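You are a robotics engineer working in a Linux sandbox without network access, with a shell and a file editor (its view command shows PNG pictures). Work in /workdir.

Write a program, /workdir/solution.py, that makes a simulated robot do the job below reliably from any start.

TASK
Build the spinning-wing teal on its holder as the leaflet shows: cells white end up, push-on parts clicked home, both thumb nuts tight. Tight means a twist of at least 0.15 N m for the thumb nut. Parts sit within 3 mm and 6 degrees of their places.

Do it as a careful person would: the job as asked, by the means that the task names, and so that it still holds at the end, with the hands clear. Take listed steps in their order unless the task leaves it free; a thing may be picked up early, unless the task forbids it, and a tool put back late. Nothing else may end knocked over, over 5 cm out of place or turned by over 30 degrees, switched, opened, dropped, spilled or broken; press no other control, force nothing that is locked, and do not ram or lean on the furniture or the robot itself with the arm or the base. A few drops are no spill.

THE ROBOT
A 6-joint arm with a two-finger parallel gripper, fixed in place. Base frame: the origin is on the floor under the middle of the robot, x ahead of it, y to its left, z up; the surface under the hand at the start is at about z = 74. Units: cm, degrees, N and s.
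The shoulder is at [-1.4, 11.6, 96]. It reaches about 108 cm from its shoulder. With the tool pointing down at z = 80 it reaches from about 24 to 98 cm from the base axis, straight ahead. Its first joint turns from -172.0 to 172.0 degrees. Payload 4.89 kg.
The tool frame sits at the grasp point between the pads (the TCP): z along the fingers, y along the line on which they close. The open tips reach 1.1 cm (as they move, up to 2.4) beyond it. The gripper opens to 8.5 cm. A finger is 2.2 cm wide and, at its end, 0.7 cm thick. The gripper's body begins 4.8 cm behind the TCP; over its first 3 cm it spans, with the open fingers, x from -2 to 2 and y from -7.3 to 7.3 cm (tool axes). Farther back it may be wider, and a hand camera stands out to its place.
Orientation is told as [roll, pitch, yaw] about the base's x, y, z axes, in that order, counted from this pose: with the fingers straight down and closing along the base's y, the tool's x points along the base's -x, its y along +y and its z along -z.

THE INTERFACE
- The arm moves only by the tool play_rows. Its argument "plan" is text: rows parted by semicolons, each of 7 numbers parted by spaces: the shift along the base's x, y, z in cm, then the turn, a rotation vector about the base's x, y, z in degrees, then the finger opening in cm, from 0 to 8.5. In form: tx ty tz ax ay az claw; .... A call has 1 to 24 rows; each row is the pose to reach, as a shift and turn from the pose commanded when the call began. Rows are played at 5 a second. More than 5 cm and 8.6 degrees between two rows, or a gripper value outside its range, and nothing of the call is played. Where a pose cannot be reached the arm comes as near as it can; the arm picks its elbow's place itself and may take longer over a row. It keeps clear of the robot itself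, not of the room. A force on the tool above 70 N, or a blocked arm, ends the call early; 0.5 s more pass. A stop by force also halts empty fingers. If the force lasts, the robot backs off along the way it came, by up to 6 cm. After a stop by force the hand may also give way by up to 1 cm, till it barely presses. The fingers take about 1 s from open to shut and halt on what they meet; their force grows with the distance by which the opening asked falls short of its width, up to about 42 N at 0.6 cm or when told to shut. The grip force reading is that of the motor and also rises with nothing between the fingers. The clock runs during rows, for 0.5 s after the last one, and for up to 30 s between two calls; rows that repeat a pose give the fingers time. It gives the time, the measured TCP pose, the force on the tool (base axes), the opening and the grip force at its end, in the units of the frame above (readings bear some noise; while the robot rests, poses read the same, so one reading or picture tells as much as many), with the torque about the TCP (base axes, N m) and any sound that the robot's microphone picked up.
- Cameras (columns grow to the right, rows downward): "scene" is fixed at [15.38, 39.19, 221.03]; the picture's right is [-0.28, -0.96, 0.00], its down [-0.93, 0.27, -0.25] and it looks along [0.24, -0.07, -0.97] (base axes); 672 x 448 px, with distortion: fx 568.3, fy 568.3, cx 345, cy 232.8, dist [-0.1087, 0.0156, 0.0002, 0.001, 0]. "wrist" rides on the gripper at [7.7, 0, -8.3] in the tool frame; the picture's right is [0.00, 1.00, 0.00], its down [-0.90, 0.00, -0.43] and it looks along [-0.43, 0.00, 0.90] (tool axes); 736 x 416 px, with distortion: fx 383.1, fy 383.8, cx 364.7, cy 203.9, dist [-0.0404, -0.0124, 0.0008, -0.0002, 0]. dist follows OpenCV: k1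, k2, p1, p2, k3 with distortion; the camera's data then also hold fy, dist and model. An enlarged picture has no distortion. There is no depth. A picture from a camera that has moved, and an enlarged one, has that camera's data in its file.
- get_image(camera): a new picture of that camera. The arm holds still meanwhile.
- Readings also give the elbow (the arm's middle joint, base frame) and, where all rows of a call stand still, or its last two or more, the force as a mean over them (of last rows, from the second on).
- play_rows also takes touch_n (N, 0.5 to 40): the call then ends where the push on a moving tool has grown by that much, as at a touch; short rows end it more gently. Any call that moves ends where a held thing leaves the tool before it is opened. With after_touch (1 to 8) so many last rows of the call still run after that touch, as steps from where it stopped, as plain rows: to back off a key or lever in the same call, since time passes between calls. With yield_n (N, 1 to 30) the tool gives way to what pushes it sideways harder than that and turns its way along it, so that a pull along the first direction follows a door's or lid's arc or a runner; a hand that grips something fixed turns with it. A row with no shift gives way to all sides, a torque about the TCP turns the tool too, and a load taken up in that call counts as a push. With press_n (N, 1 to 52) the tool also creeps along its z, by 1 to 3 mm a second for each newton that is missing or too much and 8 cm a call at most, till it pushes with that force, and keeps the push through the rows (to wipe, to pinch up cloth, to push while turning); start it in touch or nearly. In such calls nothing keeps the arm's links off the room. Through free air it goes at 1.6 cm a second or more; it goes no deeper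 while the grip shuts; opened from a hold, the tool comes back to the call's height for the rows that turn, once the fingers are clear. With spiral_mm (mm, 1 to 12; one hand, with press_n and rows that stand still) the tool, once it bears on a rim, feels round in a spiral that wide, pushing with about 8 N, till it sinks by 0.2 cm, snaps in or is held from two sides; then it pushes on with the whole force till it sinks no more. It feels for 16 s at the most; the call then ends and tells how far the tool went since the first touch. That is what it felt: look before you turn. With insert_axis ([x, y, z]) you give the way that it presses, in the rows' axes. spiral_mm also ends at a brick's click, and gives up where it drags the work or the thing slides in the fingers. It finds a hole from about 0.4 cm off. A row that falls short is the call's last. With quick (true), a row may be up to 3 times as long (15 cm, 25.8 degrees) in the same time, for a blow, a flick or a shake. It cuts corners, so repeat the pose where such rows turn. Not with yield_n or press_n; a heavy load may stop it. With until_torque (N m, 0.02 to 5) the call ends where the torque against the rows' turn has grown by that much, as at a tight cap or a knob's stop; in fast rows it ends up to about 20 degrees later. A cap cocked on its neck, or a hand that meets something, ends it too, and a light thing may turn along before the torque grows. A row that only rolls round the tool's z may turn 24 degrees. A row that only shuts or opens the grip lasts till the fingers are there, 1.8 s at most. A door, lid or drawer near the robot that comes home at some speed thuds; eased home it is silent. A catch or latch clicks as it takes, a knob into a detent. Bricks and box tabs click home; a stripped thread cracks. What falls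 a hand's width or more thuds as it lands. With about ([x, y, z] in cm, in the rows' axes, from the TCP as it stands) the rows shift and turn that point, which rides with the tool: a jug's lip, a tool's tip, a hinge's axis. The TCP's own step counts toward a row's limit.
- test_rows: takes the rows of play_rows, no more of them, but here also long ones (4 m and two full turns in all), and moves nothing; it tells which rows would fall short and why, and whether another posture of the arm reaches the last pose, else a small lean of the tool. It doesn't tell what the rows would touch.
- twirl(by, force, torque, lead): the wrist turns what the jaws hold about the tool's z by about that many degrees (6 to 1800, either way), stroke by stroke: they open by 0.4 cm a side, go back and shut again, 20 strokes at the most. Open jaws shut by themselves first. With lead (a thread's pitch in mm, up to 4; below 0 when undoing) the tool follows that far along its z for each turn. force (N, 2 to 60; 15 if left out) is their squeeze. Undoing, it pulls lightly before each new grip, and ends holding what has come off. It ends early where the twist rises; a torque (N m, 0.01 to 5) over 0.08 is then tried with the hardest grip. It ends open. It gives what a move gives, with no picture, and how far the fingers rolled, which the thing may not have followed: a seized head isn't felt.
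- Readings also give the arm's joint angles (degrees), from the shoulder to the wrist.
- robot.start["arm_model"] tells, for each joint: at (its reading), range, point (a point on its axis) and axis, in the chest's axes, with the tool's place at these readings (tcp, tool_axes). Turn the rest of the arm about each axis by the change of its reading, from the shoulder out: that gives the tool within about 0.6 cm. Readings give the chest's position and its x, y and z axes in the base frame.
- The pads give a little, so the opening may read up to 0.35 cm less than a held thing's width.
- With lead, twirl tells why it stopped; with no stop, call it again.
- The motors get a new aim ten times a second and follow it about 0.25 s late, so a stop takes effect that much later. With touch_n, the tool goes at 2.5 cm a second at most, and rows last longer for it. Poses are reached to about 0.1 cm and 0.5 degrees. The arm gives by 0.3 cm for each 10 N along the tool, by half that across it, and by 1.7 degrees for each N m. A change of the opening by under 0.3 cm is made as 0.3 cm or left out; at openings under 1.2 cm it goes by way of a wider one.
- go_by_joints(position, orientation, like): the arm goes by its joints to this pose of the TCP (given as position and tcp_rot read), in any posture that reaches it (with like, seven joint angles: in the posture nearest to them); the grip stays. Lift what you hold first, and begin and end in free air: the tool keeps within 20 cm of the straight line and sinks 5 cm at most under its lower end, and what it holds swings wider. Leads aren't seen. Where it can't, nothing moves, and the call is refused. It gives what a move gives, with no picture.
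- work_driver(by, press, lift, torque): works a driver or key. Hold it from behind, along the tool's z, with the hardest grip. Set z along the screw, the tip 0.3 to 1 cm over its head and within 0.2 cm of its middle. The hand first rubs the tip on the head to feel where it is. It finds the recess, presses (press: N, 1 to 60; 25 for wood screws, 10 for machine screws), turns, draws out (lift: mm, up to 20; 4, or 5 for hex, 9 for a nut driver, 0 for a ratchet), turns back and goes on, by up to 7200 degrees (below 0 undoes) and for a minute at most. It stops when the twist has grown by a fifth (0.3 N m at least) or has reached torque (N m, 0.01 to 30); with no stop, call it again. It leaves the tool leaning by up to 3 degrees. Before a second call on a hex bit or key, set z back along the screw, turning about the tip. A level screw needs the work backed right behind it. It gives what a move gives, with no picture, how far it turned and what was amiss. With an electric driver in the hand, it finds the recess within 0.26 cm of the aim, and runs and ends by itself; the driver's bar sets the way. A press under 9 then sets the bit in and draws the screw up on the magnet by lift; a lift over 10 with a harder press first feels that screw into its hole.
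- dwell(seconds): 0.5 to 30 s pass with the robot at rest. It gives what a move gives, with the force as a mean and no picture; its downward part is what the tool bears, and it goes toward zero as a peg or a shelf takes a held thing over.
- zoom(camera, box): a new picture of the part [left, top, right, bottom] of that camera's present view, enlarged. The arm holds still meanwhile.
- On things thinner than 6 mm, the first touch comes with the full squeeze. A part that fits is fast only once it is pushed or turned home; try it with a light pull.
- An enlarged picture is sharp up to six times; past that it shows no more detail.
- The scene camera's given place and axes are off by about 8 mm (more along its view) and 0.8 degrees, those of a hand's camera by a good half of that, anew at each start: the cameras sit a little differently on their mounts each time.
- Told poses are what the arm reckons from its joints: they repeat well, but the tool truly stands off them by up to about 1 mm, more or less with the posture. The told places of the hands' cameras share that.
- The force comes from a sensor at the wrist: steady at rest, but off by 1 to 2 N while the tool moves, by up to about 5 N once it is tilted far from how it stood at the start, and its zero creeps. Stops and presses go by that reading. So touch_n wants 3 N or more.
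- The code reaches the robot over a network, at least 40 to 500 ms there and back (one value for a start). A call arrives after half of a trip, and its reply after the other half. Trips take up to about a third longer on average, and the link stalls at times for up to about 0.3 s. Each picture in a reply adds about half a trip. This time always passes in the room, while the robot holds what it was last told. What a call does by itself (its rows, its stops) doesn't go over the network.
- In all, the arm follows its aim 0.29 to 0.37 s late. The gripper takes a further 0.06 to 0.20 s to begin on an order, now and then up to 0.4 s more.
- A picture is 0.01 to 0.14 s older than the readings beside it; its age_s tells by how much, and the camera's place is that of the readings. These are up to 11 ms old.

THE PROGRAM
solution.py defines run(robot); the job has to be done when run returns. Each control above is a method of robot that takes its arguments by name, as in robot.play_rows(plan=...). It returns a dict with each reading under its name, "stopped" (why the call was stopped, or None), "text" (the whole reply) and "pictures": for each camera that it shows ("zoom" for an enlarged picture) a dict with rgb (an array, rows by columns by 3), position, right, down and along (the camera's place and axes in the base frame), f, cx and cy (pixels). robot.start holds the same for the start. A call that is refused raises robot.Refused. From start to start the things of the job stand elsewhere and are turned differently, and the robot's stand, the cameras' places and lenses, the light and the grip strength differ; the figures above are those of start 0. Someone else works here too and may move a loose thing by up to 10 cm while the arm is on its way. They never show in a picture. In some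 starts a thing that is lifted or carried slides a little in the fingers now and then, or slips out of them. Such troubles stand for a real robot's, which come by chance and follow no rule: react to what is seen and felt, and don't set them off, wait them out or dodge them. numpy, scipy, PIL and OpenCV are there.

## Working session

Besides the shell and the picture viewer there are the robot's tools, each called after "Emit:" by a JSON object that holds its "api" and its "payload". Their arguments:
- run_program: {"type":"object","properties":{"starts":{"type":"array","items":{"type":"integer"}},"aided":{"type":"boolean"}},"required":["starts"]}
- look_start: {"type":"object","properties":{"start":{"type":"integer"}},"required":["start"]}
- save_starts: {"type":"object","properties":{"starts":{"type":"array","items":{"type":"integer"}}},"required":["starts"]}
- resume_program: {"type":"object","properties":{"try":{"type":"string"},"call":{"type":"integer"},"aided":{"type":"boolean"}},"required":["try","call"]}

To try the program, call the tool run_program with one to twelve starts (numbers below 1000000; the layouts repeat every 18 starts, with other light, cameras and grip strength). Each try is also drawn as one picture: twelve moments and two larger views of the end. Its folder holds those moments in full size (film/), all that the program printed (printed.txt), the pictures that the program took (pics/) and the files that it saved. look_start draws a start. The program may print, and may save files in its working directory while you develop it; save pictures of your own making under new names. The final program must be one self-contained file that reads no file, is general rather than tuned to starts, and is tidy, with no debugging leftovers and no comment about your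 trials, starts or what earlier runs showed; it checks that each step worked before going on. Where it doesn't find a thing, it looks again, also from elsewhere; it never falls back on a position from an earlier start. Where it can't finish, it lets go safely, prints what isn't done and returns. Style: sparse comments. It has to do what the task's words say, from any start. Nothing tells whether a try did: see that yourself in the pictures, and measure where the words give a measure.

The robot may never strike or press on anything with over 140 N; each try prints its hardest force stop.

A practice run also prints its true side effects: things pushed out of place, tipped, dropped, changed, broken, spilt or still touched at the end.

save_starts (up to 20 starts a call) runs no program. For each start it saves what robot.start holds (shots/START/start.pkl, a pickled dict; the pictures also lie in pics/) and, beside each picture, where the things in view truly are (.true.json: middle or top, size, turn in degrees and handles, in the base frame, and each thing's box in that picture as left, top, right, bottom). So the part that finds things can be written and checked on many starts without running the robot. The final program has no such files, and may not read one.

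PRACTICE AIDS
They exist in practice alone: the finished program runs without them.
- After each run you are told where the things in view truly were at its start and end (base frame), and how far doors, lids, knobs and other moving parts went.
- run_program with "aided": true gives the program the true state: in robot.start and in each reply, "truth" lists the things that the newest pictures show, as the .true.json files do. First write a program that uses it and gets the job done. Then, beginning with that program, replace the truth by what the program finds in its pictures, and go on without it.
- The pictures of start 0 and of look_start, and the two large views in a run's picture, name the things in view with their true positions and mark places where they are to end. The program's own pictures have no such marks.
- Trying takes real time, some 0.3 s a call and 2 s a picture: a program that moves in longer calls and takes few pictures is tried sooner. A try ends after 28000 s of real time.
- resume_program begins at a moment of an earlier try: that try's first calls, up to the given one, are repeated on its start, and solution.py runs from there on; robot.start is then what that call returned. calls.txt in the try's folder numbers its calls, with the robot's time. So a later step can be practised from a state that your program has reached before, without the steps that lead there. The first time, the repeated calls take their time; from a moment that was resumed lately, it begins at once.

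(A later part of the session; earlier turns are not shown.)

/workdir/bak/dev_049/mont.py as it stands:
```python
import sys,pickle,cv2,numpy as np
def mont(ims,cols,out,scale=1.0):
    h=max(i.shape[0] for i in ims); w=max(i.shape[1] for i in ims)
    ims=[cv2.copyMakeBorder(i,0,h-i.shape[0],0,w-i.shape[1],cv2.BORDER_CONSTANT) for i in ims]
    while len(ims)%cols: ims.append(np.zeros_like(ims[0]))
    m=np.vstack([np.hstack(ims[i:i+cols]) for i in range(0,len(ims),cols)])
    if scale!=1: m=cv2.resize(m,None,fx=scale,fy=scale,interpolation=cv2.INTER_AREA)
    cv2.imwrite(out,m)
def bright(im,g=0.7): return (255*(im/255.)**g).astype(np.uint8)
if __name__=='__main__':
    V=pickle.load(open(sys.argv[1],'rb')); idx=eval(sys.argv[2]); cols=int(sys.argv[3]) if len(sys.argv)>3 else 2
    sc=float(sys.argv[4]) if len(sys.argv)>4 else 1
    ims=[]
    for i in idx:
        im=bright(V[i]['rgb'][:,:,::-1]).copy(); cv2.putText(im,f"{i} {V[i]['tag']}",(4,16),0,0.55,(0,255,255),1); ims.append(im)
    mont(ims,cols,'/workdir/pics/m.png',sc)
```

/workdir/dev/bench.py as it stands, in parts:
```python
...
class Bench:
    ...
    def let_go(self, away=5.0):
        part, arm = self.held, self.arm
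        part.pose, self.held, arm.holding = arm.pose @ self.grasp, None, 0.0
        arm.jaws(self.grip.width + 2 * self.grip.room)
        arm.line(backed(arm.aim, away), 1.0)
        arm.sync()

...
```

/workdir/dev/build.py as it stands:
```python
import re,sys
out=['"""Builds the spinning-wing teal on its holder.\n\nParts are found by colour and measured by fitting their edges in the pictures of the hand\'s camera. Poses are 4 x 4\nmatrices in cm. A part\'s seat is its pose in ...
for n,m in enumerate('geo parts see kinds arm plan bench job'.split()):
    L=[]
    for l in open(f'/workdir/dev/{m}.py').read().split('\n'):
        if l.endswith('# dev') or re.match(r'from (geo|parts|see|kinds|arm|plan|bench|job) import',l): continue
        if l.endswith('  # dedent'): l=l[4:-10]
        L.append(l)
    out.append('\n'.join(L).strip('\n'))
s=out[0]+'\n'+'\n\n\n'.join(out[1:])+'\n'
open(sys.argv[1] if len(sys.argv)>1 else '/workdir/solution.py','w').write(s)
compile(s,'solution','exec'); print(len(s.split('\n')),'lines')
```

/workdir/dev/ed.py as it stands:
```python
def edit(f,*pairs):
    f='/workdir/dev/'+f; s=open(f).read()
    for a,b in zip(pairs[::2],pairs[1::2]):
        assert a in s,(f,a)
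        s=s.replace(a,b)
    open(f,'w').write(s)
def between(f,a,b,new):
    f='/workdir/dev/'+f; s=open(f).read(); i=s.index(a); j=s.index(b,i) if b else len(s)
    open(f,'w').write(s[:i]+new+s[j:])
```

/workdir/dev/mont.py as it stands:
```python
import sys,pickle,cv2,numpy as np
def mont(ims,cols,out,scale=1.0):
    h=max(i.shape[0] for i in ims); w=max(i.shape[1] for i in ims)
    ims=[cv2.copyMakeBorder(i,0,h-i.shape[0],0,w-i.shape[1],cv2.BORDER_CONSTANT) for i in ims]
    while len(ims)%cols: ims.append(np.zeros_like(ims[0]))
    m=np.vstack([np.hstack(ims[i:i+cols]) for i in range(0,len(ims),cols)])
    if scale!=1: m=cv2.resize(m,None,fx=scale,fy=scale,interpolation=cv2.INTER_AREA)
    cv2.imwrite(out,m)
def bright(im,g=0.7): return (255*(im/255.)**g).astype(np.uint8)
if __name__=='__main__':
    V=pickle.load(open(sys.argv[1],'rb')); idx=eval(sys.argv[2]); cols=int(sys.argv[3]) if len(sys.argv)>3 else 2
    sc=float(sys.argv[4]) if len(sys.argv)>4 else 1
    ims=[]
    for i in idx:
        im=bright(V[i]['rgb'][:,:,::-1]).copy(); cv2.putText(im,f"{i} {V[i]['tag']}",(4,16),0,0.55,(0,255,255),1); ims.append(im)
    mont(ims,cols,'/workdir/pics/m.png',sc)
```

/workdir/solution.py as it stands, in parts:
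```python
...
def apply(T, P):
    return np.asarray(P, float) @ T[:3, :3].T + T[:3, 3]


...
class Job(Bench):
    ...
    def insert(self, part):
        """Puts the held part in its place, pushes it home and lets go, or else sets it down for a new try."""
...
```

View /workdir/pics/m.png

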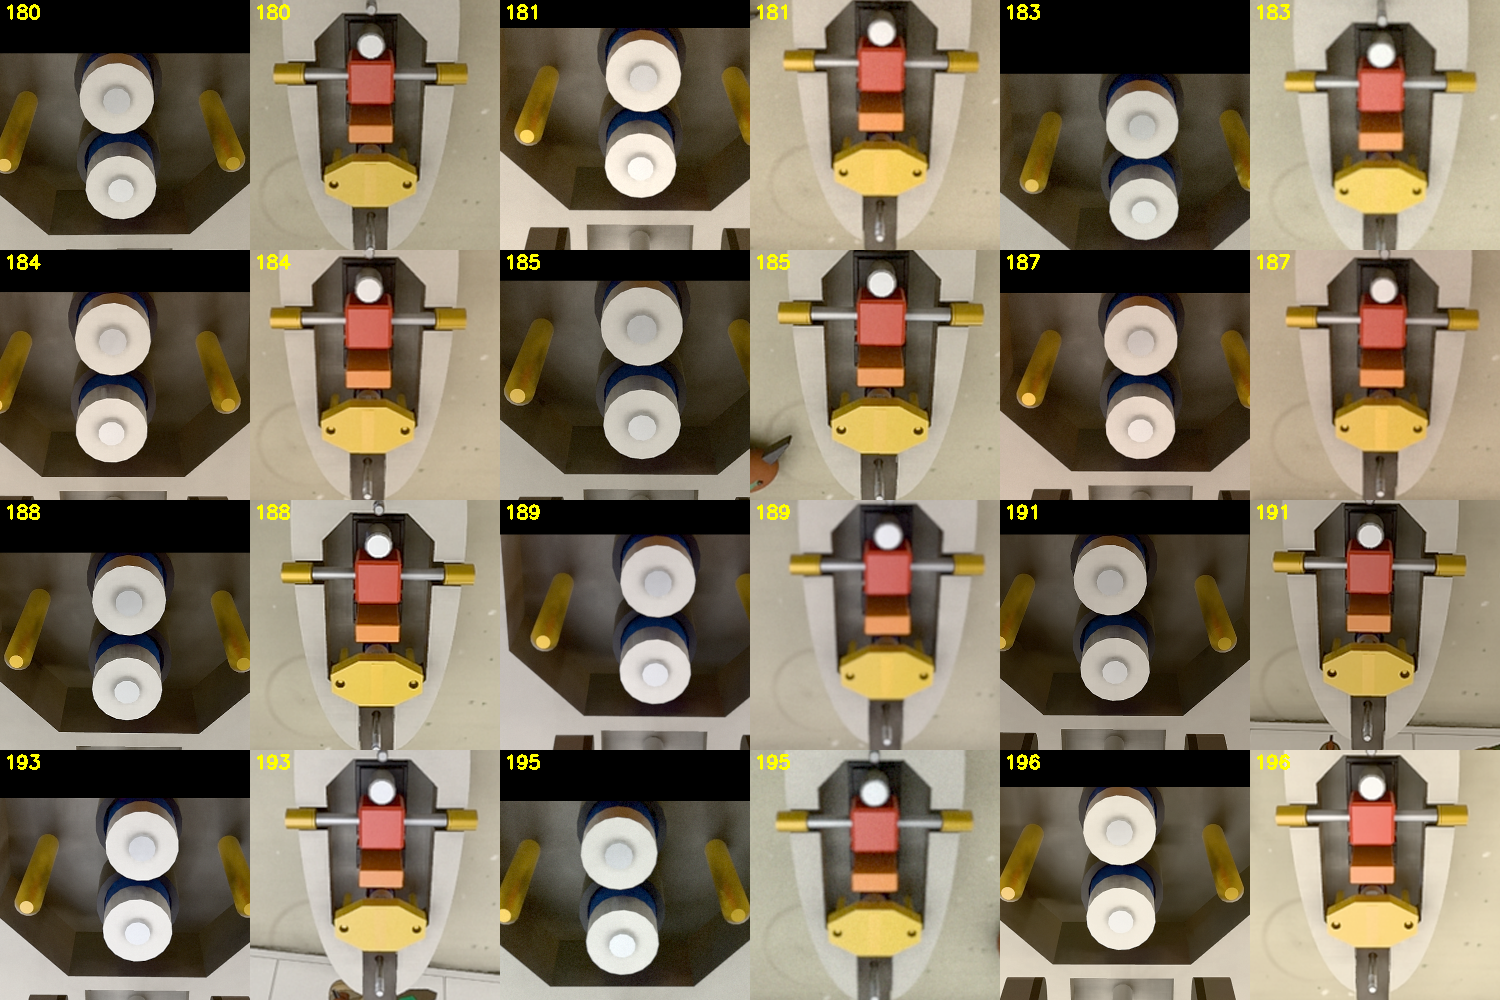

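```bash
cd /workdir && python3 - <<'E'
import sys; sys.path.insert(0,'dev')
from ed import *
edit('bench.py',
'''        part, arm = self.held, self.arm
        part.last = apply(arm.pose @ self.grasp, part.shape.middle)
''','''        part, arm = self.held, self.arm
        print(f'The {part.name} slipped out of the fingers.')
        part.last = apply(arm.pose @ self.grasp, part.shape.middle)
''')
E
python3 dev/build.py && python3 -m py_compile solution.py && diff bak/solution_049.py solution.py; cat dev/parts.py
```

```text
1950 lines
1532a1533
>         print(f'The {part.name} slipped out of the fingers.')
from geo import *

HULL = (5.53, 5.76, 6.09, 5.93, 5.516, 5.5, 5.678, 5.79, 5.715)


def holder_shape():
    s = Shape().solid(box(-7.5, 7.5, -4, 4, 0, 0.35), 'olive', floor=0.2)
    s.solid(box(-4.46, 5.38, -2.11, 2.11, 3.42, 4), 'olive')
    s.solid(box(0.8, 3.2, -1.2, 1.2, 0.4, 3.4), edges=False)
    for x, y, z in rect(-6.495, 6.495, -3, 3, 0.55):
        s.line(ring(x, y, z, 0.41))
    peg = np.vstack([box(1.2, 2.8, -0.8, 0.8, 4, 4.67), rect(1.372, 2.628, -0.628, 0.628, 4.96)])
    s.solid(peg, crease=25, floor=4.1)
    return s.line(ring(-3, 0, 4.9, 0.255)).patch(rect(1.3, 2.7, -0.7, 0.7, 4.96), 'pale')


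def belly_shape():
    s, rim = Shape(), hull_line(HULL, 3.98)
    for a, b in ((2, 16), (18, 47), (49, 63)):
        s.line(rim[a:b], closed=False)
    for g in (1, -1):
        for line in ([(5.38, 0), (5.38, 1.79), (3.59, 3.585), (2.24, 3.585), (2.24, 5.4)],
                     [(-8.59, 0), (-8.59, 1.79), (-6.8, 3.585), (0.55, 3.585), (0.55, 5.4)],
                     [(-9.02, 0), (-9.02, 1.36), (-13.1, 1.36)]):
            s.line(np.array([(x, g * y, 3.98) for x, y in line]), closed=False)
        for wall in ([(-9, 1.3), (-6.8, 3.6), (0.5, 3.6), (0.5, 5.5), (-9, 4.3)],
                     [(2.25, 3.6), (3.6, 3.6), (7, 0.2), (7, 5.2), (2.25, 5.5)],
                     [(-9, 1.4), (-9, 4.3), (-13.2, 1.4)]):
            s.solid(np.array([(x, g * y, z) for x, y in wall for z in (0.5, 3.98)]), edges=False)
        s.solid(lathe(-5.9, g * 2.5, (1.4, 0.3), (5.3, 0.3), (5.6, 0.155)), crease=50, floor=2)
    s.solid(box(5.4, 12.5, -3.5, 3.5, 0.5, 3.98), edges=False).solid(box(-9, -8.6, -2, 2, 0.5, 3.98), edges=False)
    s.solid(np.vstack([hull_line(HULL, z, n=24) * [k, k, 1] for z, k in ((1.38, 0.85), (0, 0.5))]), edges=False)
    for x, foot, top in ((6.6, 4, 8.87), (-10, 3.05, 7.69)):
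        s.solid(lathe(x, 0, (foot, 0.27), (top - 0.15, 0.27), (top, 0.195)), crease=30, floor=foot + 0.1)
    for x0, x1, y, z in ((-0.23, 4.57, 1.49, 2.25), (-2.77, -1.39, 1.53, 2.2)):
        s.line(rect(x0, x1, -y, y, z)).line(rect(x0 - 0.26, x1 + 0.26, -y - 0.26, y + 0.26, z))
        s.solid(box(x0 - 0.26, x1 + 0.26, -y - 0.26, y + 0.26, 1.4, z - 0.03), edges=False)
    for x in (-4.8, -7):
        s.line(ring(x, 0, 2.98, 0.886)).line(ring(x, 0, 2.98, 1.1))
        s.solid(lathe(x, 0, (1.4, 1.1), (2.95, 1.1)), edges=False)
    cavity = mirrored([(5.38, 1.79), (3.59, 3.585), (-6.8, 3.585), (-8.59, 1.79)], 3.98)
    return s.patch(rim, 'pale').patch(cavity, 'dark').patch(rect(-13.2, -9, -1.36, 1.36, 3.98), None)


def back_shape():
    rim = hull_line(HULL, 0)[:31:-1]
    height = CubicSpline([-13.7, -12, -9, -5, 0, 5, 9, 12, 13.3], [0.8, 2.83, 4.18, 4.81, 4.96, 4.77, 4.05, 2.69, 1.02])

    def arc(x, top):
        h = float(height(x))
        a = np.linspace(0, np.arcsin(min(1, top / h) ** 1.2), 9)
        y, z = np.interp(x, rim[:, 0], rim[:, 1]) * np.cos(a) ** (1 / 1.2), h * np.sin(a) ** (1 / 1.2)
        return np.column_stack([np.full(18, x), np.r_[y, -y[::-1]], np.r_[z, z[::-1]]])

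    s = Shape()
    for xs, top in (((-13.5, -13, -12.3, -11.3, -10, -8.5), 2.4), ((-8.5, -7, -5, -2.5, 0, 2.5, 5), 9),
                    ((5, 6.8, 8.5), 3.59), ((8.5, 10, 11.3, 12.3, 12.9), 1.78)):
        s.solid(np.vstack([arc(x, top) for x in xs]), 'brown', crease=40)
    for x in (5.98, 6.8):
        band = arc(x, 3.59)
        s.line(band[:9], unit((0, 1, 0.6)), closed=False).line(band[9:], unit((0, -1, 0.6)), closed=False)
    s.line(ring(6.6, 0, 3.59, 0.35)).line(ring(-10, 0, 2.4, 0.35))
    peg = np.vstack([box(9.9, 10.88, -0.49, 0.49, 1.8, 3.02), rect(9.98, 10.8, -0.41, 0.41, 3.14)])
    s.solid(peg, crease=25, floor=1.9)
    ends, middle = [(3.16, 0.84), (-5.11, 0.76)], [(2.4, 1.11), (-3.14, 1.11)]
    return s.solid(np.vstack([mirrored(ends + middle, 4.3), mirrored(ends, 4.62), mirrored(middle, 6.2)]),
                   'brown', crease=25, floor=4.4)


def motor_shape():
    s = Shape().solid(box(-1.49, 3.1, -1.39, 1.39, 0, 1.3), 'dark')
    s.solid(box(-1.4, 1.4, -1.4, 1.4, 1.3, 4.4, 0.2), 'red')
    s.solid(lathe(2.25, 0, (1.3, 0.81), (3.86, 0.81), (3.98, 0.7)), floor=1.4).patch(ring(2.25, 0, 3.98, 0.7), 'pale')
    for g in (1, -1):
        axle = shift(0, 0, 2.61) @ turn('x', -90 * g)
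        s.solid(apply(axle, lathe(0, 0, (1.4, 0.395), (4.31, 0.395))))
        s.solid(apply(axle, lathe(0, 0, (4.31, 0.686), (6.19, 0.686))), 'yellow')
        s.line(apply(axle, ring(0, 0, 6.19, 0.294)), (0, g, 0))
    return s


def receiver_shape():
    foot = mirrored([(0.49, 1.24), (0.44, 1.29), (-0.44, 1.29), (-0.49, 1.24)], 0)
    sides, top = box(-0.6, 0.6, -1.4, 1.4, 0.17, 4.6, 0.05)[:16], rect(-0.55, 0.55, -1.35, 1.35, 4.6)
    return Shape().solid(np.vstack([foot, sides, top]), 'orange')


def cell_shape():
    s = Shape().solid(lathe(0, 0, (0, 0.81), (2.42, 0.81)), 'blue')
    s.solid(lathe(0, 0, (2.42, 0.828), (3.28, 0.828)), 'white')
    return s.solid(lathe(0, 0, (3.28, 0.3), (3.43, 0.3)), 'white', floor=3.3)


def bridge_shape():
    half = [(1.8, 1.2), (0.7, 3.095), (-0.7, 3.095), (-1.8, 1.2)]
    s = Shape().solid(np.vstack([mirrored(half, 0), mirrored(half, 1.11)]), 'yellow', crease=20)
    for y in (2.5, -2.5):
        s.line(ring(0, y, 1.11, 0.336)).line(ring(0, y, 0, 0.336), -UP)
    return s


def tail_shape():
    half = [(0.9, 1.305), (-4.42, 1.305), (-5.41, 0.87), (-5.8, 0.3)]
    s = Shape().solid(np.vstack([mirrored(half, 0), mirrored(half, 0.9)]), 'dark')
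    return s.line(ring(0, 0, 0.9, 0.348)).line(ring(0, 0, 0, 0.348), -UP)


def nut_shape():
    s = Shape().solid(lathe(0, 0, (0.41, 1.21), (1.51, 1.21)), 'black')
    s.solid(lathe(0, 0, (0, 0.7), (0.41, 0.7)), 'black')
    return s.line(ring(0, 0, 1.51, 0.33)).line(ring(0, 0, 0, 0.33), -UP)


def head_shape():
    ball = lathe(0, 0, *[(np.sin(a), np.cos(a)) for a in np.radians(np.linspace(-82, 82, 14))])[:, [0, 2, 1]]
    s = Shape().solid(ball * [2.6, 1.73, 1.89] + [0.87, 0, 3.39], 'rust')
    s.solid(np.vstack([ring(0, 0, 0, 1.595, 24), ring(0.35, 0, 3, 1.43, 24)]), 'rust')
    s.solid(np.array([(x, g * y, z) for x, y, top in ((2.8, 0.71, 3.68), (5.52, 0.64, 2.8), (6.03, 0.55, 2.65))
                      for g in (1, -1) for z in (2.33, top)]), 'dark')
    for g in (1, -1):
        s.solid(ball[::3] * 0.28 + [1.77, g * 1.43, 3.9], crease=60)
    return s.line(rect(-0.55, 0.55, -0.55, 0.55, 0), -UP)


def wing_shape():
    s = Shape().solid(box(-4, 0, -0.8, 0.8, -0.8, 0.7, 0.2), 'black')
    s.solid(apply(turn('y', 90), lathe(0, 0, (0, 0.255), (1.2, 0.255), (1.5, 0.12))))
    half = [(-2.62, 1.19), (-5.5, 3.4), (-11, 3.8), (-15.5, 2.39), (-17.17, 0)]
    s.solid(np.vstack([mirrored(half, 0.11), mirrored(half, -0.13)]), 'brown')
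    green = rect(-10.51, -6, -1.41, 1.41, 0.17)
    return s.line(green).patch(green, 'green')


def rack_shape():
    """The wings' rack, in the frame of a wing that lies midway on it."""
    s = Shape().solid(box(-20, 0.8, -10.2, 10.2, -2, -1.6))
    return s.solid(box(-3.1, -1.4, -10, 10, -2, -0.9)).solid(box(-15.9, -14.2, -10, 10, -2, -0.25))


def leaflet_shape():
    return Shape().solid(np.vstack([rect(-0.7, 20, -22, 22, 0), rect(8.7, 10.6, -22, 22, 27)]))


def tip_reach(gap):
    """How far the finger tips stand beyond the TCP at this opening."""
    return np.sqrt(5.715 ** 2 - (gap / 2 - 0.6) ** 2) - 3.295


@lru_cache(maxsize=64)
def hand_shape(gap):
    s, tip, inner = Shape(), tip_reach(gap) + 0.04, gap / 2 + 0.012
    side = [(1.095, tip - 3.74)] + [(0.61 + 0.485 * np.cos(a), tip - 0.485 + 0.485 * np.sin(a))
                                    for a in np.linspace(0, np.pi / 2, 5)]
    for g in (1, -1):
        s.solid(np.array([(m * x, g * (inner + t), z) for x, z in side for m in (1, -1) for t in (0, 0.66)]))
        s.solid(box(-0.7, 0.7, g * (inner + 0.6), g * (inner + 1.55), tip - 4, tip - 0.7), edges=False)
        s.solid(np.vstack([rect(-1.4, 1.4, g * inner, g * (inner + 2), tip - 3.7),
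                           rect(-1.4, 1.4, g * (inner + 2), g * (inner + 3.6), tip - 4.6),
                           rect(-2, 2, g * 0.6, g * 7.3, -7.5)]), edges=False)
    return s


def body_shape():
    """The gripper behind its fingers, the wrist, the camera and the box across from it."""
    s = Shape().solid(box(-2, 2, -7.4, 7.4, -9.5, -4.8))
    s.solid(lathe(0, 0, (-8, 2.6), (-9.8, 3.8), (-15, 4.2), (-30, 5.5)))
    side = [(6.4, -9), (8.5, -8), (9.8, -10.5), (7.6, -11.7), (3.5, -13), (3.5, -11)]
    s.solid(np.array([(x, y, z) for x, z in side for y in (-3.7, 3.7)]))
    return s.solid(box(-5.5, -3, -1.8, 1.8, -12.2, -7.9))
```

```bash
cd /workdir && cp solution.py bak/solution_050.py
```

```text
(no output)
```

Emit:
{"api": "run_program", "payload": {"starts": [200,204,208,210,212,215,216,219,220,223,225,229]}}

```text
start 200: the program ran to its end; ended at 1185 s after 551 calls; force stops 0; side effects: none; picture: runs/050_start200/film.png
truly, at the start (base frame, cm): battery cell middle [41.1, 25.7, 75.6], turned 40.0 degrees; battery cell middle [52.9, 81.3, 75.6], turned -151.0 degrees; teal tail middle [71.2, -0.3, 74.4], turned 175.0 degrees; back shell middle [62.7, 60.0, 77.2], turned 169.0 degrees; belly shell middle [59.3, 41.4, 78.5], turned -14.0 degrees; wing motor middle [66.2, 20.7, 76.2], turned -75.0 degrees; battery bridge middle [42.4, 62.4, 74.5], turned -55.0 degrees; remote receiver middle [66.3, 12.2, 74.6], turned -45.0 degrees; thumb nut middle [63.4, 71.8, 74.7], turned 171.0 degrees; thumb nut middle [66.7, 76.7, 74.7], turned 2.0 degrees; teal head middle [79.5, 21.4, 75.7], turned 91.0 degrees; decoy wing middle [49.1, -2.8, 76.0], turned 1.0 degrees; decoy wing middle [59.2, -2.4, 76.0], turned -3.0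 degrees; leaflet middle [93.6, 29.6, 87.3], turned -90.0 degrees
truly, at the end (base frame, cm): teal tail middle [72.1, 29.0, 81.5], turned 180.0 degrees; back shell middle [59.8, 29.0, 85.2], turned 180.0 degrees; belly shell middle [59.6, 29.0, 82.5], turned 180.0 degrees; thumb nut middle [53.0, 29.0, 86.4], turned 99.0 degrees; thumb nut middle [69.6, 29.0, 85.2], turned -65.0 degrees; teal head middle [47.0, 29.0, 86.4], turned 180.0 degrees; decoy wing middle [58.1, 14.9, 82.0], turned 0.0 degrees; decoy wing middle [58.3, 43.1, 82.0], turned 180.0 degrees; leaflet middle [93.6, 29.6, 87.3], turned -90.0 degrees
The tail slipped out of the fingers.
The teal is built.

start 204: the program ran to its end; ended at 1070 s after 544 calls; force stops 0; side effects: none; picture: runs/050_start204/film.png
truly, at the start (base frame, cm): battery cell middle [57.6, 14.0, 75.6], turned 23.0 degrees; battery cell middle [60.2, 56.2, 75.6], turned -78.0 degrees; teal tail middle [50.8, 13.2, 74.4], turned 113.0 degrees; back shell middle [68.7, 42.1, 77.2], turned -180.0 degrees; belly shell middle [56.1, 25.5, 78.5], turned 179.0 degrees; wing motor middle [60.3, 0.2, 76.2], turned -117.0 degrees; battery bridge middle [52.0, 53.4, 74.5], turned 17.0 degrees; remote receiver middle [45.8, -8.5, 74.6], turned 125.0 degrees; thumb nut middle [76.3, 51.5, 74.7], turned 112.0 degrees; thumb nut middle [45.3, 42.6, 74.7], turned 28.0 degrees; teal head middle [75.5, 7.7, 75.7], turned -142.0 degrees; decoy wing middle [54.3, -24.0, 76.0], turned 0.0 degrees; decoy wing middle [65.3, -24.0, 76.0], turned 0.0 degrees
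truly, at the end (base frame, cm): teal tail middle [77.0, 9.1, 81.5], turned -179.0 degrees; back shell middle [64.9, 9.0, 85.2], turned -179.0 degrees; belly shell middle [64.6, 9.0, 82.5], turned -180.0 degrees; thumb nut middle [74.6, 9.1, 85.2], turned 33.0 degrees; thumb nut middle [58.0, 8.9, 86.4], turned -29.0 degrees; teal head middle [52.1, 8.8, 86.4], turned -180.0 degrees; decoy wing middle [63.1, 23.0, 82.0], turned -180.0 degrees; decoy wing middle [63.3, -5.1, 82.0], turned 0.0 degrees; leaflet middle [92.3, 12.5, 87.3], turned -89.0 degrees
The belly shell slipped out of the fingers.
The wing motor slipped out of the fingers.
The back shell slipped out of the fingers.
The rear thumb nut slipped out of the fingers.
The teal is built.

start 208: the program ran to its end; ended at 1027 s after 505 calls; force stops 0; side effects: none; picture: runs/050_start208/film.png
truly, at the start (base frame, cm): battery cell middle [64.1, 19.0, 75.6], turned -6.0 degrees; battery cell middle [63.5, 63.3, 75.6], turned -88.0 degrees; teal tail middle [68.7, -20.0, 74.4], turned 179.0 degrees; back shell middle [57.1, 45.8, 77.2], turned -2.0 degrees; belly shell middle [55.3, 31.6, 78.5], turned 176.0 degrees; wing motor middle [49.0, 5.0, 76.2], turned -66.0 degrees; battery bridge middle [38.3, 57.3, 74.5], turned -5.0 degrees; remote receiver middle [36.1, 24.8, 74.6], turned 126.0 degrees; thumb nut middle [37.8, 48.0, 74.7], turned 147.0 degrees; thumb nut middle [34.0, 66.7, 74.7], turned -69.0 degrees; teal head middle [71.3, 14.4, 75.7], turned -172.0 degrees; decoy wing middle [44.9, -17.5, 76.0], turned 5.0 degrees; decoy wing middle [55.3, -19.0, 76.0], turned 0.0 degrees; leaflet middle [87.0, 10.8, 87.3], turned -90.0 degrees
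truly, at the end (base frame, cm): teal tail middle [67.0, 14.0, 81.5], turned -179.0 degrees; back shell middle [54.8, 14.0, 85.2], turned -179.0 degrees; belly shell middle [54.6, 14.0, 82.5], turned -180.0 degrees; thumb nut middle [48.0, 14.0, 86.4], turned 74.0 degrees; thumb nut middle [64.6, 14.0, 85.2], turned -161.0 degrees; teal head middle [42.0, 13.8, 86.4], turned -180.0 degrees; decoy wing middle [53.3, -0.1, 82.0], turned 0.0 degrees; decoy wing middle [53.1, 28.1, 82.0], turned -180.0 degrees; leaflet middle [87.0, 10.8, 87.3], turned -90.0 degrees
The teal is built.

start 210: the program ran to its end; ended at 1014 s after 478 calls; force stops 0; side effects: none; picture: runs/050_start210/film.png
truly, at the start (base frame, cm): battery cell middle [35.4, 7.1, 75.6], turned 75.0 degrees; battery cell middle [56.7, 59.4, 75.6], turned -61.0 degrees; teal tail middle [47.2, 2.7, 74.4], turned 91.0 degrees; back shell middle [56.2, 47.2, 77.2], turned 174.0 degrees; belly shell middle [50.6, 30.0, 78.5], turned 180.0 degrees; wing motor middle [45.8, 14.1, 76.2], turned -106.0 degrees; battery bridge middle [35.5, 42.6, 74.5], turned -25.0 degrees; remote receiver middle [57.2, 2.9, 74.6], turned -179.0 degrees; thumb nut middle [38.3, 59.0, 74.7], turned -75.0 degrees; thumb nut middle [66.1, 62.5, 74.7], turned 87.0 degrees; teal head middle [77.3, -15.7, 75.7], turned -166.0 degrees; decoy wing middle [45.6, -19.2, 76.0], turned 4.0 degrees; decoy wing middle [55.3, -19.0, 76.0], turned 0.0 degrees; leaflet middle [82.9, 13.3, 87.3], turned -79.0 degrees
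truly, at the end (base frame, cm): teal tail middle [67.0, 14.0, 81.5], turned -180.0 degrees; back shell middle [54.9, 13.9, 85.2], turned 180.0 degrees; belly shell middle [54.6, 14.0, 82.5], turned 180.0 degrees; thumb nut middle [48.0, 14.0, 86.4], turned -149.0 degrees; thumb nut middle [64.6, 14.0, 85.2], turned 27.0 degrees; teal head middle [42.0, 13.8, 86.4], turned -180.0 degrees; decoy wing middle [53.1, -0.1, 82.0], turned 0.0 degrees; decoy wing middle [53.3, 28.1, 82.0], turned 180.0 degrees; leaflet middle [82.9, 13.3, 87.3], turned -79.0 degrees
The teal is built.

start 212: the program ran to its end; ended at 981 s after 469 calls; force stops 0; side effects: none; picture: runs/050_start212/film.png
truly, at the start (base frame, cm): battery cell middle [47.3, 49.9, 75.6], turned 158.0 degrees; battery cell middle [41.8, 58.5, 75.6], turned -106.0 degrees; teal tail middle [74.1, 14.7, 74.4], turned 81.0 degrees; back shell middle [65.0, 59.8, 77.2], turned -171.0 degrees; belly shell middle [49.7, 30.7, 78.5], turned 49.0 degrees; wing motor middle [40.2, -0.1, 76.2], turned -8.0 degrees; battery bridge middle [43.8, 65.0, 74.5], turned -76.0 degrees; remote receiver middle [59.3, 10.5, 74.6], turned 54.0 degrees; thumb nut middle [64.6, 73.0, 74.7], turned -49.0 degrees; thumb nut middle [36.0, 59.2, 74.7], turned -20.0 degrees; teal head middle [72.9, 2.3, 75.7], turned -170.0 degrees; decoy wing middle [50.5, -7.3, 76.0], turned 2.0 degrees; decoy wing middle [60.3, -9.0, 76.0], turned 0.0 degrees
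truly, at the end (base frame, cm): teal tail middle [72.0, 24.1, 81.5], turned -179.0 degrees; back shell middle [59.8, 24.0, 85.2], turned -180.0 degrees; belly shell middle [59.6, 24.0, 82.5], turned -180.0 degrees; thumb nut middle [69.6, 24.1, 85.2], turned -108.0 degrees; thumb nut middle [53.0, 24.0, 86.4], turned -171.0 degrees; teal head middle [47.0, 24.0, 86.4], turned -180.0 degrees; decoy wing middle [58.2, 10.0, 82.0], turned 0.0 degrees; decoy wing middle [58.2, 38.1, 82.0], turned -180.0 degrees; leaflet middle [92.3, 18.9, 87.3], turned -92.0 degrees
The teal is built.

start 215: the program ran to its end; ended at 995 s after 489 calls; force stops 0; side effects: none; picture: runs/050_start215/film.png
truly, at the start (base frame, cm): battery cell middle [38.3, 38.3, 75.6], turned -21.0 degrees; battery cell middle [42.3, 55.2, 75.6], turned -100.0 degrees; teal tail middle [49.8, 8.4, 74.4], turned 34.0 degrees; back shell middle [54.8, 60.7, 77.2], turned 81.0 degrees; belly shell middle [62.8, 34.9, 78.5], turned -12.0 degrees; wing motor middle [44.0, 0.5, 76.2], turned -92.0 degrees; battery bridge middle [41.1, 64.7, 74.5], turned 112.0 degrees; remote receiver middle [60.7, 10.4, 74.6], turned 36.0 degrees; thumb nut middle [41.9, 46.7, 74.7], turned -40.0 degrees; thumb nut middle [82.0, 57.5, 74.7], turned -130.0 degrees; teal head middle [68.9, 9.5, 75.7], turned -82.0 degrees; decoy wing middle [49.3, -14.0, 76.0], turned 0.0 degrees; decoy wing middle [60.5, -13.1, 76.0], turned -6.0 degrees
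truly, at the end (base frame, cm): teal tail middle [72.1, 19.0, 81.5], turned 179.0 degrees; back shell middle [59.9, 19.1, 85.2], turned 180.0 degrees; belly shell middle [59.6, 19.0, 82.5], turned 180.0 degrees; thumb nut middle [53.0, 19.0, 86.4], turned -107.0 degrees; thumb nut middle [69.6, 19.0, 85.2], turned 170.0 degrees; teal head middle [47.1, 19.0, 86.4], turned 180.0 degrees; decoy wing middle [58.3, 33.1, 82.0], turned 180.0 degrees; decoy wing middle [58.1, 4.9, 82.0], turned 0.0 degrees; leaflet middle [90.7, 11.7, 87.3], turned -93.0 degrees
The teal is built.

start 216: the program ran to its end; ended at 1163 s after 550 calls; force stops 0; side effects: none; picture: runs/050_start216/film.png
truly, at the start (base frame, cm): battery cell middle [47.8, 23.0, 75.6], turned -154.0 degrees; battery cell middle [43.1, 47.4, 75.6], turned -53.0 degrees; teal tail middle [74.8, 35.1, 74.4], turned -8.0 degrees; back shell middle [73.6, 50.7, 77.2], turned 172.0 degrees; belly shell middle [55.8, 34.7, 78.5], turned -178.0 degrees; wing motor middle [74.5, 23.7, 76.2], turned -14.0 degrees; battery bridge middle [71.2, 62.7, 74.5], turned -67.0 degrees; remote receiver middle [69.7, 2.3, 74.6], turned -139.0 degrees; thumb nut middle [47.7, 58.5, 74.7], turned 144.0 degrees; thumb nut middle [44.7, 64.1, 74.7], turned -7.0 degrees; teal head middle [56.7, 4.8, 75.7], turned 74.0 degrees; decoy wing middle [49.3, -14.0, 76.0], turned 0.0 degrees; decoy wing middle [60.3, -14.0, 76.0], turned 0.0 degrees
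truly, at the end (base frame, cm): teal tail middle [72.1, 18.9, 81.5], turned 179.0 degrees; back shell middle [59.9, 19.1, 85.2], turned 180.0 degrees; belly shell middle [59.6, 19.0, 82.5], turned 180.0 degrees; thumb nut middle [53.0, 19.0, 86.4], turned 74.0 degrees; thumb nut middle [69.6, 18.9, 85.2], turned -87.0 degrees; teal head middle [47.0, 19.1, 86.4], turned 179.0 degrees; decoy wing middle [58.1, 5.0, 82.0], turned 0.0 degrees; decoy wing middle [58.3, 33.1, 82.0], turned 180.0 degrees; leaflet middle [92.7, 18.1, 87.3], turned -92.0 degrees
The belly shell slipped out of the fingers.
The belly shell slipped out of the fingers.
The left wing slipped out of the fingers.
The teal is built.

start 219: the program ran to its end; ended at 1338 s after 614 calls; force stops 0; side effects: none; picture: runs/050_start219/film.png
truly, at the start (base frame, cm): battery cell middle [52.7, 29.9, 75.6], turned 163.0 degrees; battery cell middle [54.4, 64.9, 75.6], turned 49.0 degrees; teal tail middle [77.9, 24.7, 74.4], turned -95.0 degrees; back shell middle [73.3, 73.9, 77.2], turned -175.0 degrees; belly shell middle [61.6, 50.3, 78.5], turned -164.0 degrees; wing motor middle [80.0, 1.9, 76.2], turned -68.0 degrees; battery bridge middle [49.5, 72.9, 74.5], turned -100.0 degrees; remote receiver middle [56.1, 18.7, 74.6], turned -120.0 degrees; thumb nut middle [82.4, 55.2, 74.7], turned 94.0 degrees; thumb nut middle [49.4, 66.1, 74.7], turned -6.0 degrees; teal head middle [80.5, 34.6, 75.7], turned 6.0 degrees; decoy wing middle [54.3, -4.0, 76.0], turned 0.0 degrees; decoy wing middle [63.7, -1.9, 76.0], turned -2.0 degrees
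truly, at the end (base frame, cm): teal tail middle [77.1, 28.9, 81.5], turned 180.0 degrees; back shell middle [64.8, 28.9, 85.2], turned 180.0 degrees; belly shell middle [64.6, 29.0, 82.5], turned 180.0 degrees; thumb nut middle [58.0, 29.0, 86.4], turned 38.0 degrees; thumb nut middle [74.6, 29.0, 85.2], turned -82.0 degrees; teal head middle [52.0, 28.9, 86.4], turned -180.0 degrees; decoy wing middle [63.1, 14.9, 82.0], turned 0.0 degrees; decoy wing middle [63.3, 43.1, 82.0], turned 180.0 degrees; leaflet middle [98.1, 31.3, 87.3], turned -90.0 degrees
The belly shell slipped out of the fingers.
The wing motor slipped out of the fingers.
The wing motor slipped out of the fingers.
The teal is built.

start 220: the program ran to its end; ended at 991 s after 482 calls; force stops 0; side effects: none; picture: runs/050_start220/film.png
truly, at the start (base frame, cm): battery cell middle [46.1, 18.6, 75.6], turned -173.0 degrees; battery cell middle [41.9, 59.4, 75.6], turned -57.0 degrees; teal tail middle [41.1, -17.1, 74.4], turned -58.0 degrees; back shell middle [60.9, 49.5, 77.2], turned -179.0 degrees; belly shell middle [55.1, 33.1, 78.5], turned -10.0 degrees; wing motor middle [52.8, 10.9, 76.2], turned -87.0 degrees; battery bridge middle [55.8, 65.4, 74.5], turned -126.0 degrees; remote receiver middle [76.1, 15.8, 74.6], turned -145.0 degrees; thumb nut middle [66.6, 60.9, 74.7], turned 123.0 degrees; thumb nut middle [73.2, 60.1, 74.7], turned 138.0 degrees; teal head middle [75.1, -9.1, 75.7], turned 172.0 degrees; decoy wing middle [49.8, -12.6, 76.0], turned -2.0 degrees; decoy wing middle [60.3, -14.0, 76.0], turned 0.0 degrees
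truly, at the end (base frame, cm): teal tail middle [72.0, 19.0, 81.5], turned 179.0 degrees; back shell middle [59.9, 19.0, 85.2], turned 180.0 degrees; belly shell middle [59.6, 19.0, 82.5], turned 180.0 degrees; thumb nut middle [69.6, 19.0, 85.2], turned 64.0 degrees; thumb nut middle [53.0, 19.0, 86.4], turned 87.0 degrees; teal head middle [47.1, 19.0, 86.4], turned 180.0 degrees; decoy wing middle [58.2, 4.9, 82.0], turned 0.0 degrees; decoy wing middle [58.2, 33.1, 82.0], turned 180.0 degrees; leaflet middle [92.5, 10.7, 87.3], turned -91.0 degrees
The teal is built.

start 223: the program ran to its end; ended at 1027 s after 458 calls; force stops 0; side effects: none; picture: runs/050_start223/film.png
truly, at the start (base frame, cm): battery cell middle [50.7, 31.6, 75.6], turned -60.0 degrees; battery cell middle [67.2, 54.4, 75.6], turned -168.0 degrees; teal tail middle [53.7, 6.0, 74.4], turned -29.0 degrees; back shell middle [61.1, 42.5, 77.2], turned 176.0 degrees; belly shell middle [69.0, 23.7, 78.5], turned -173.0 degrees; wing motor middle [65.9, 0.0, 76.2], turned 101.0 degrees; battery bridge middle [47.3, 67.8, 74.5], turned -106.0 degrees; remote receiver middle [44.6, 2.8, 74.6], turned -11.0 degrees; thumb nut middle [68.0, 60.9, 74.7], turned 69.0 degrees; thumb nut middle [53.9, 52.1, 74.7], turned -32.0 degrees; teal head middle [78.2, -7.2, 75.7], turned -51.0 degrees; decoy wing middle [54.3, -19.0, 76.0], turned 0.0 degrees; decoy wing middle [65.1, -17.7, 76.0], turned -5.0 degrees
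truly, at the end (base frame, cm): teal tail middle [77.0, 13.9, 81.5], turned 179.0 degrees; back shell middle [64.9, 14.0, 85.2], turned 180.0 degrees; belly shell middle [64.6, 14.0, 82.5], turned 180.0 degrees; thumb nut middle [74.6, 13.9, 85.2], turned 3.0 degrees; thumb nut middle [58.0, 14.0, 86.4], turned -88.0 degrees; teal head middle [52.1, 14.1, 86.4], turned 180.0 degrees; decoy wing middle [63.2, 28.1, 82.0], turned -180.0 degrees; decoy wing middle [63.2, -0.1, 82.0], turned 0.0 degrees; leaflet middle [96.1, 21.6, 87.3], turned -91.0 degrees
The teal is built.

start 225: the program ran to its end; ended at 1142 s after 574 calls; force stops 0; side effects: none; picture: runs/050_start225/film.png
truly, at the start (base frame, cm): battery cell middle [42.9, 11.5, 75.6], turned -148.0 degrees; battery cell middle [58.9, 73.5, 75.6], turned 177.0 degrees; teal tail middle [39.6, -14.7, 74.4], turned -49.0 degrees; back shell middle [61.3, 49.0, 77.2], turned -180.0 degrees; belly shell middle [54.6, 34.9, 78.5], turned 174.0 degrees; wing motor middle [55.8, 4.3, 76.2], turned -48.0 degrees; battery bridge middle [50.5, 64.6, 74.5], turned -94.0 degrees; remote receiver middle [64.7, 10.8, 74.6], turned 26.0 degrees; thumb nut middle [62.8, 68.2, 74.7], turned -125.0 degrees; thumb nut middle [80.1, 55.6, 74.7], turned -54.0 degrees; teal head middle [75.0, 34.3, 75.7], turned -19.0 degrees; decoy wing middle [49.5, -12.0, 76.0], turned -5.0 degrees; decoy wing middle [60.3, -14.0, 76.0], turned 0.0 degrees
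truly, at the end (base frame, cm): teal tail middle [72.0, 19.0, 81.5], turned -180.0 degrees; back shell middle [59.9, 19.0, 85.2], turned 180.0 degrees; belly shell middle [59.6, 19.0, 82.5], turned 180.0 degrees; thumb nut middle [53.0, 19.0, 86.4], turned -124.0 degrees; thumb nut middle [69.6, 19.0, 85.2], turned -108.0 degrees; teal head middle [47.1, 19.0, 86.4], turned 180.0 degrees; decoy wing middle [58.1, 4.9, 82.0], turned 0.0 degrees; decoy wing middle [58.3, 33.1, 82.0], turned 180.0 degrees; leaflet middle [91.6, 22.8, 87.3], turned -90.0 degrees
The battery bridge slipped out of the fingers.
The battery bridge slipped out of the fingers.
The rear thumb nut slipped out of the fingers.
The head slipped out of the fingers.
The teal is built.

start 229: the program ran to its end; ended at 927 s after 472 calls; force stops 0; side effects: none; picture: runs/050_start229/film.png
truly, at the start (base frame, cm): battery cell middle [33.7, 14.8, 75.6], turned -140.0 degrees; battery cell middle [37.0, 54.6, 75.6], turned 66.0 degrees; teal tail middle [56.9, -7.5, 74.4], turned -17.0 degrees; back shell middle [51.3, 39.0, 77.2], turned -180.0 degrees; belly shell middle [44.1, 25.0, 78.5], turned 7.0 degrees; wing motor middle [42.9, -6.6, 76.2], turned -119.0 degrees; battery bridge middle [48.5, 55.4, 74.5], turned -171.0 degrees; remote receiver middle [31.9, -11.5, 74.6], turned -104.0 degrees; thumb nut middle [70.4, 36.7, 74.7], turned -22.0 degrees; thumb nut middle [43.8, 47.8, 74.7], turned 105.0 degrees; teal head middle [37.9, 7.1, 75.7], turned 56.0 degrees; decoy wing middle [40.0, -21.8, 76.0], turned 2.0 degrees; decoy wing middle [50.3, -24.0, 76.0], turned 0.0 degrees
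truly, at the end (base frame, cm): teal tail middle [62.0, 9.1, 81.5], turned -180.0 degrees; back shell middle [49.9, 9.0, 85.2], turned -180.0 degrees; belly shell middle [49.6, 9.0, 82.5], turned 180.0 degrees; thumb nut middle [59.6, 9.0, 85.2], turned -60.0 degrees; thumb nut middle [43.0, 9.0, 86.4], turned 31.0 degrees; teal head middle [37.1, 8.9, 86.4], turned -180.0 degrees; decoy wing middle [48.3, -5.0, 82.0], turned 0.0 degrees; decoy wing middle [48.1, 23.1, 82.0], turned -180.0 degrees; leaflet middle [74.6, 2.2, 87.3], turned -97.0 degrees
The teal is built.
```

```bash
cd /workdir && python3 dev/inner.py 050; cat runs/050_*/printed.txt | grep -c slipped; grep -l slipped runs/050_*/printed.txt | wc -l; cmp solution.py runs/050_start204/solution.py && echo same; grep -n -i -E 'start [0-9]|trial|truth|debug|open\(.*["'"'"']' solution.py; awk 'length>120' solution.py | wc -l
```

```text
200 204 208 210 212 215 15
5
same
0
Traceback (most recent call last):
  File "/workdir/dev/inner.py", line 12, in <module>
    cell=[k for k,v in enumerate(V[:mb[-1]]) if np.linalg.norm(v.tool[:2,3]-apply(duck,(-7,0,0))[:2])<0.5]
                                    ~~^^^^
IndexError: list index out of range
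```

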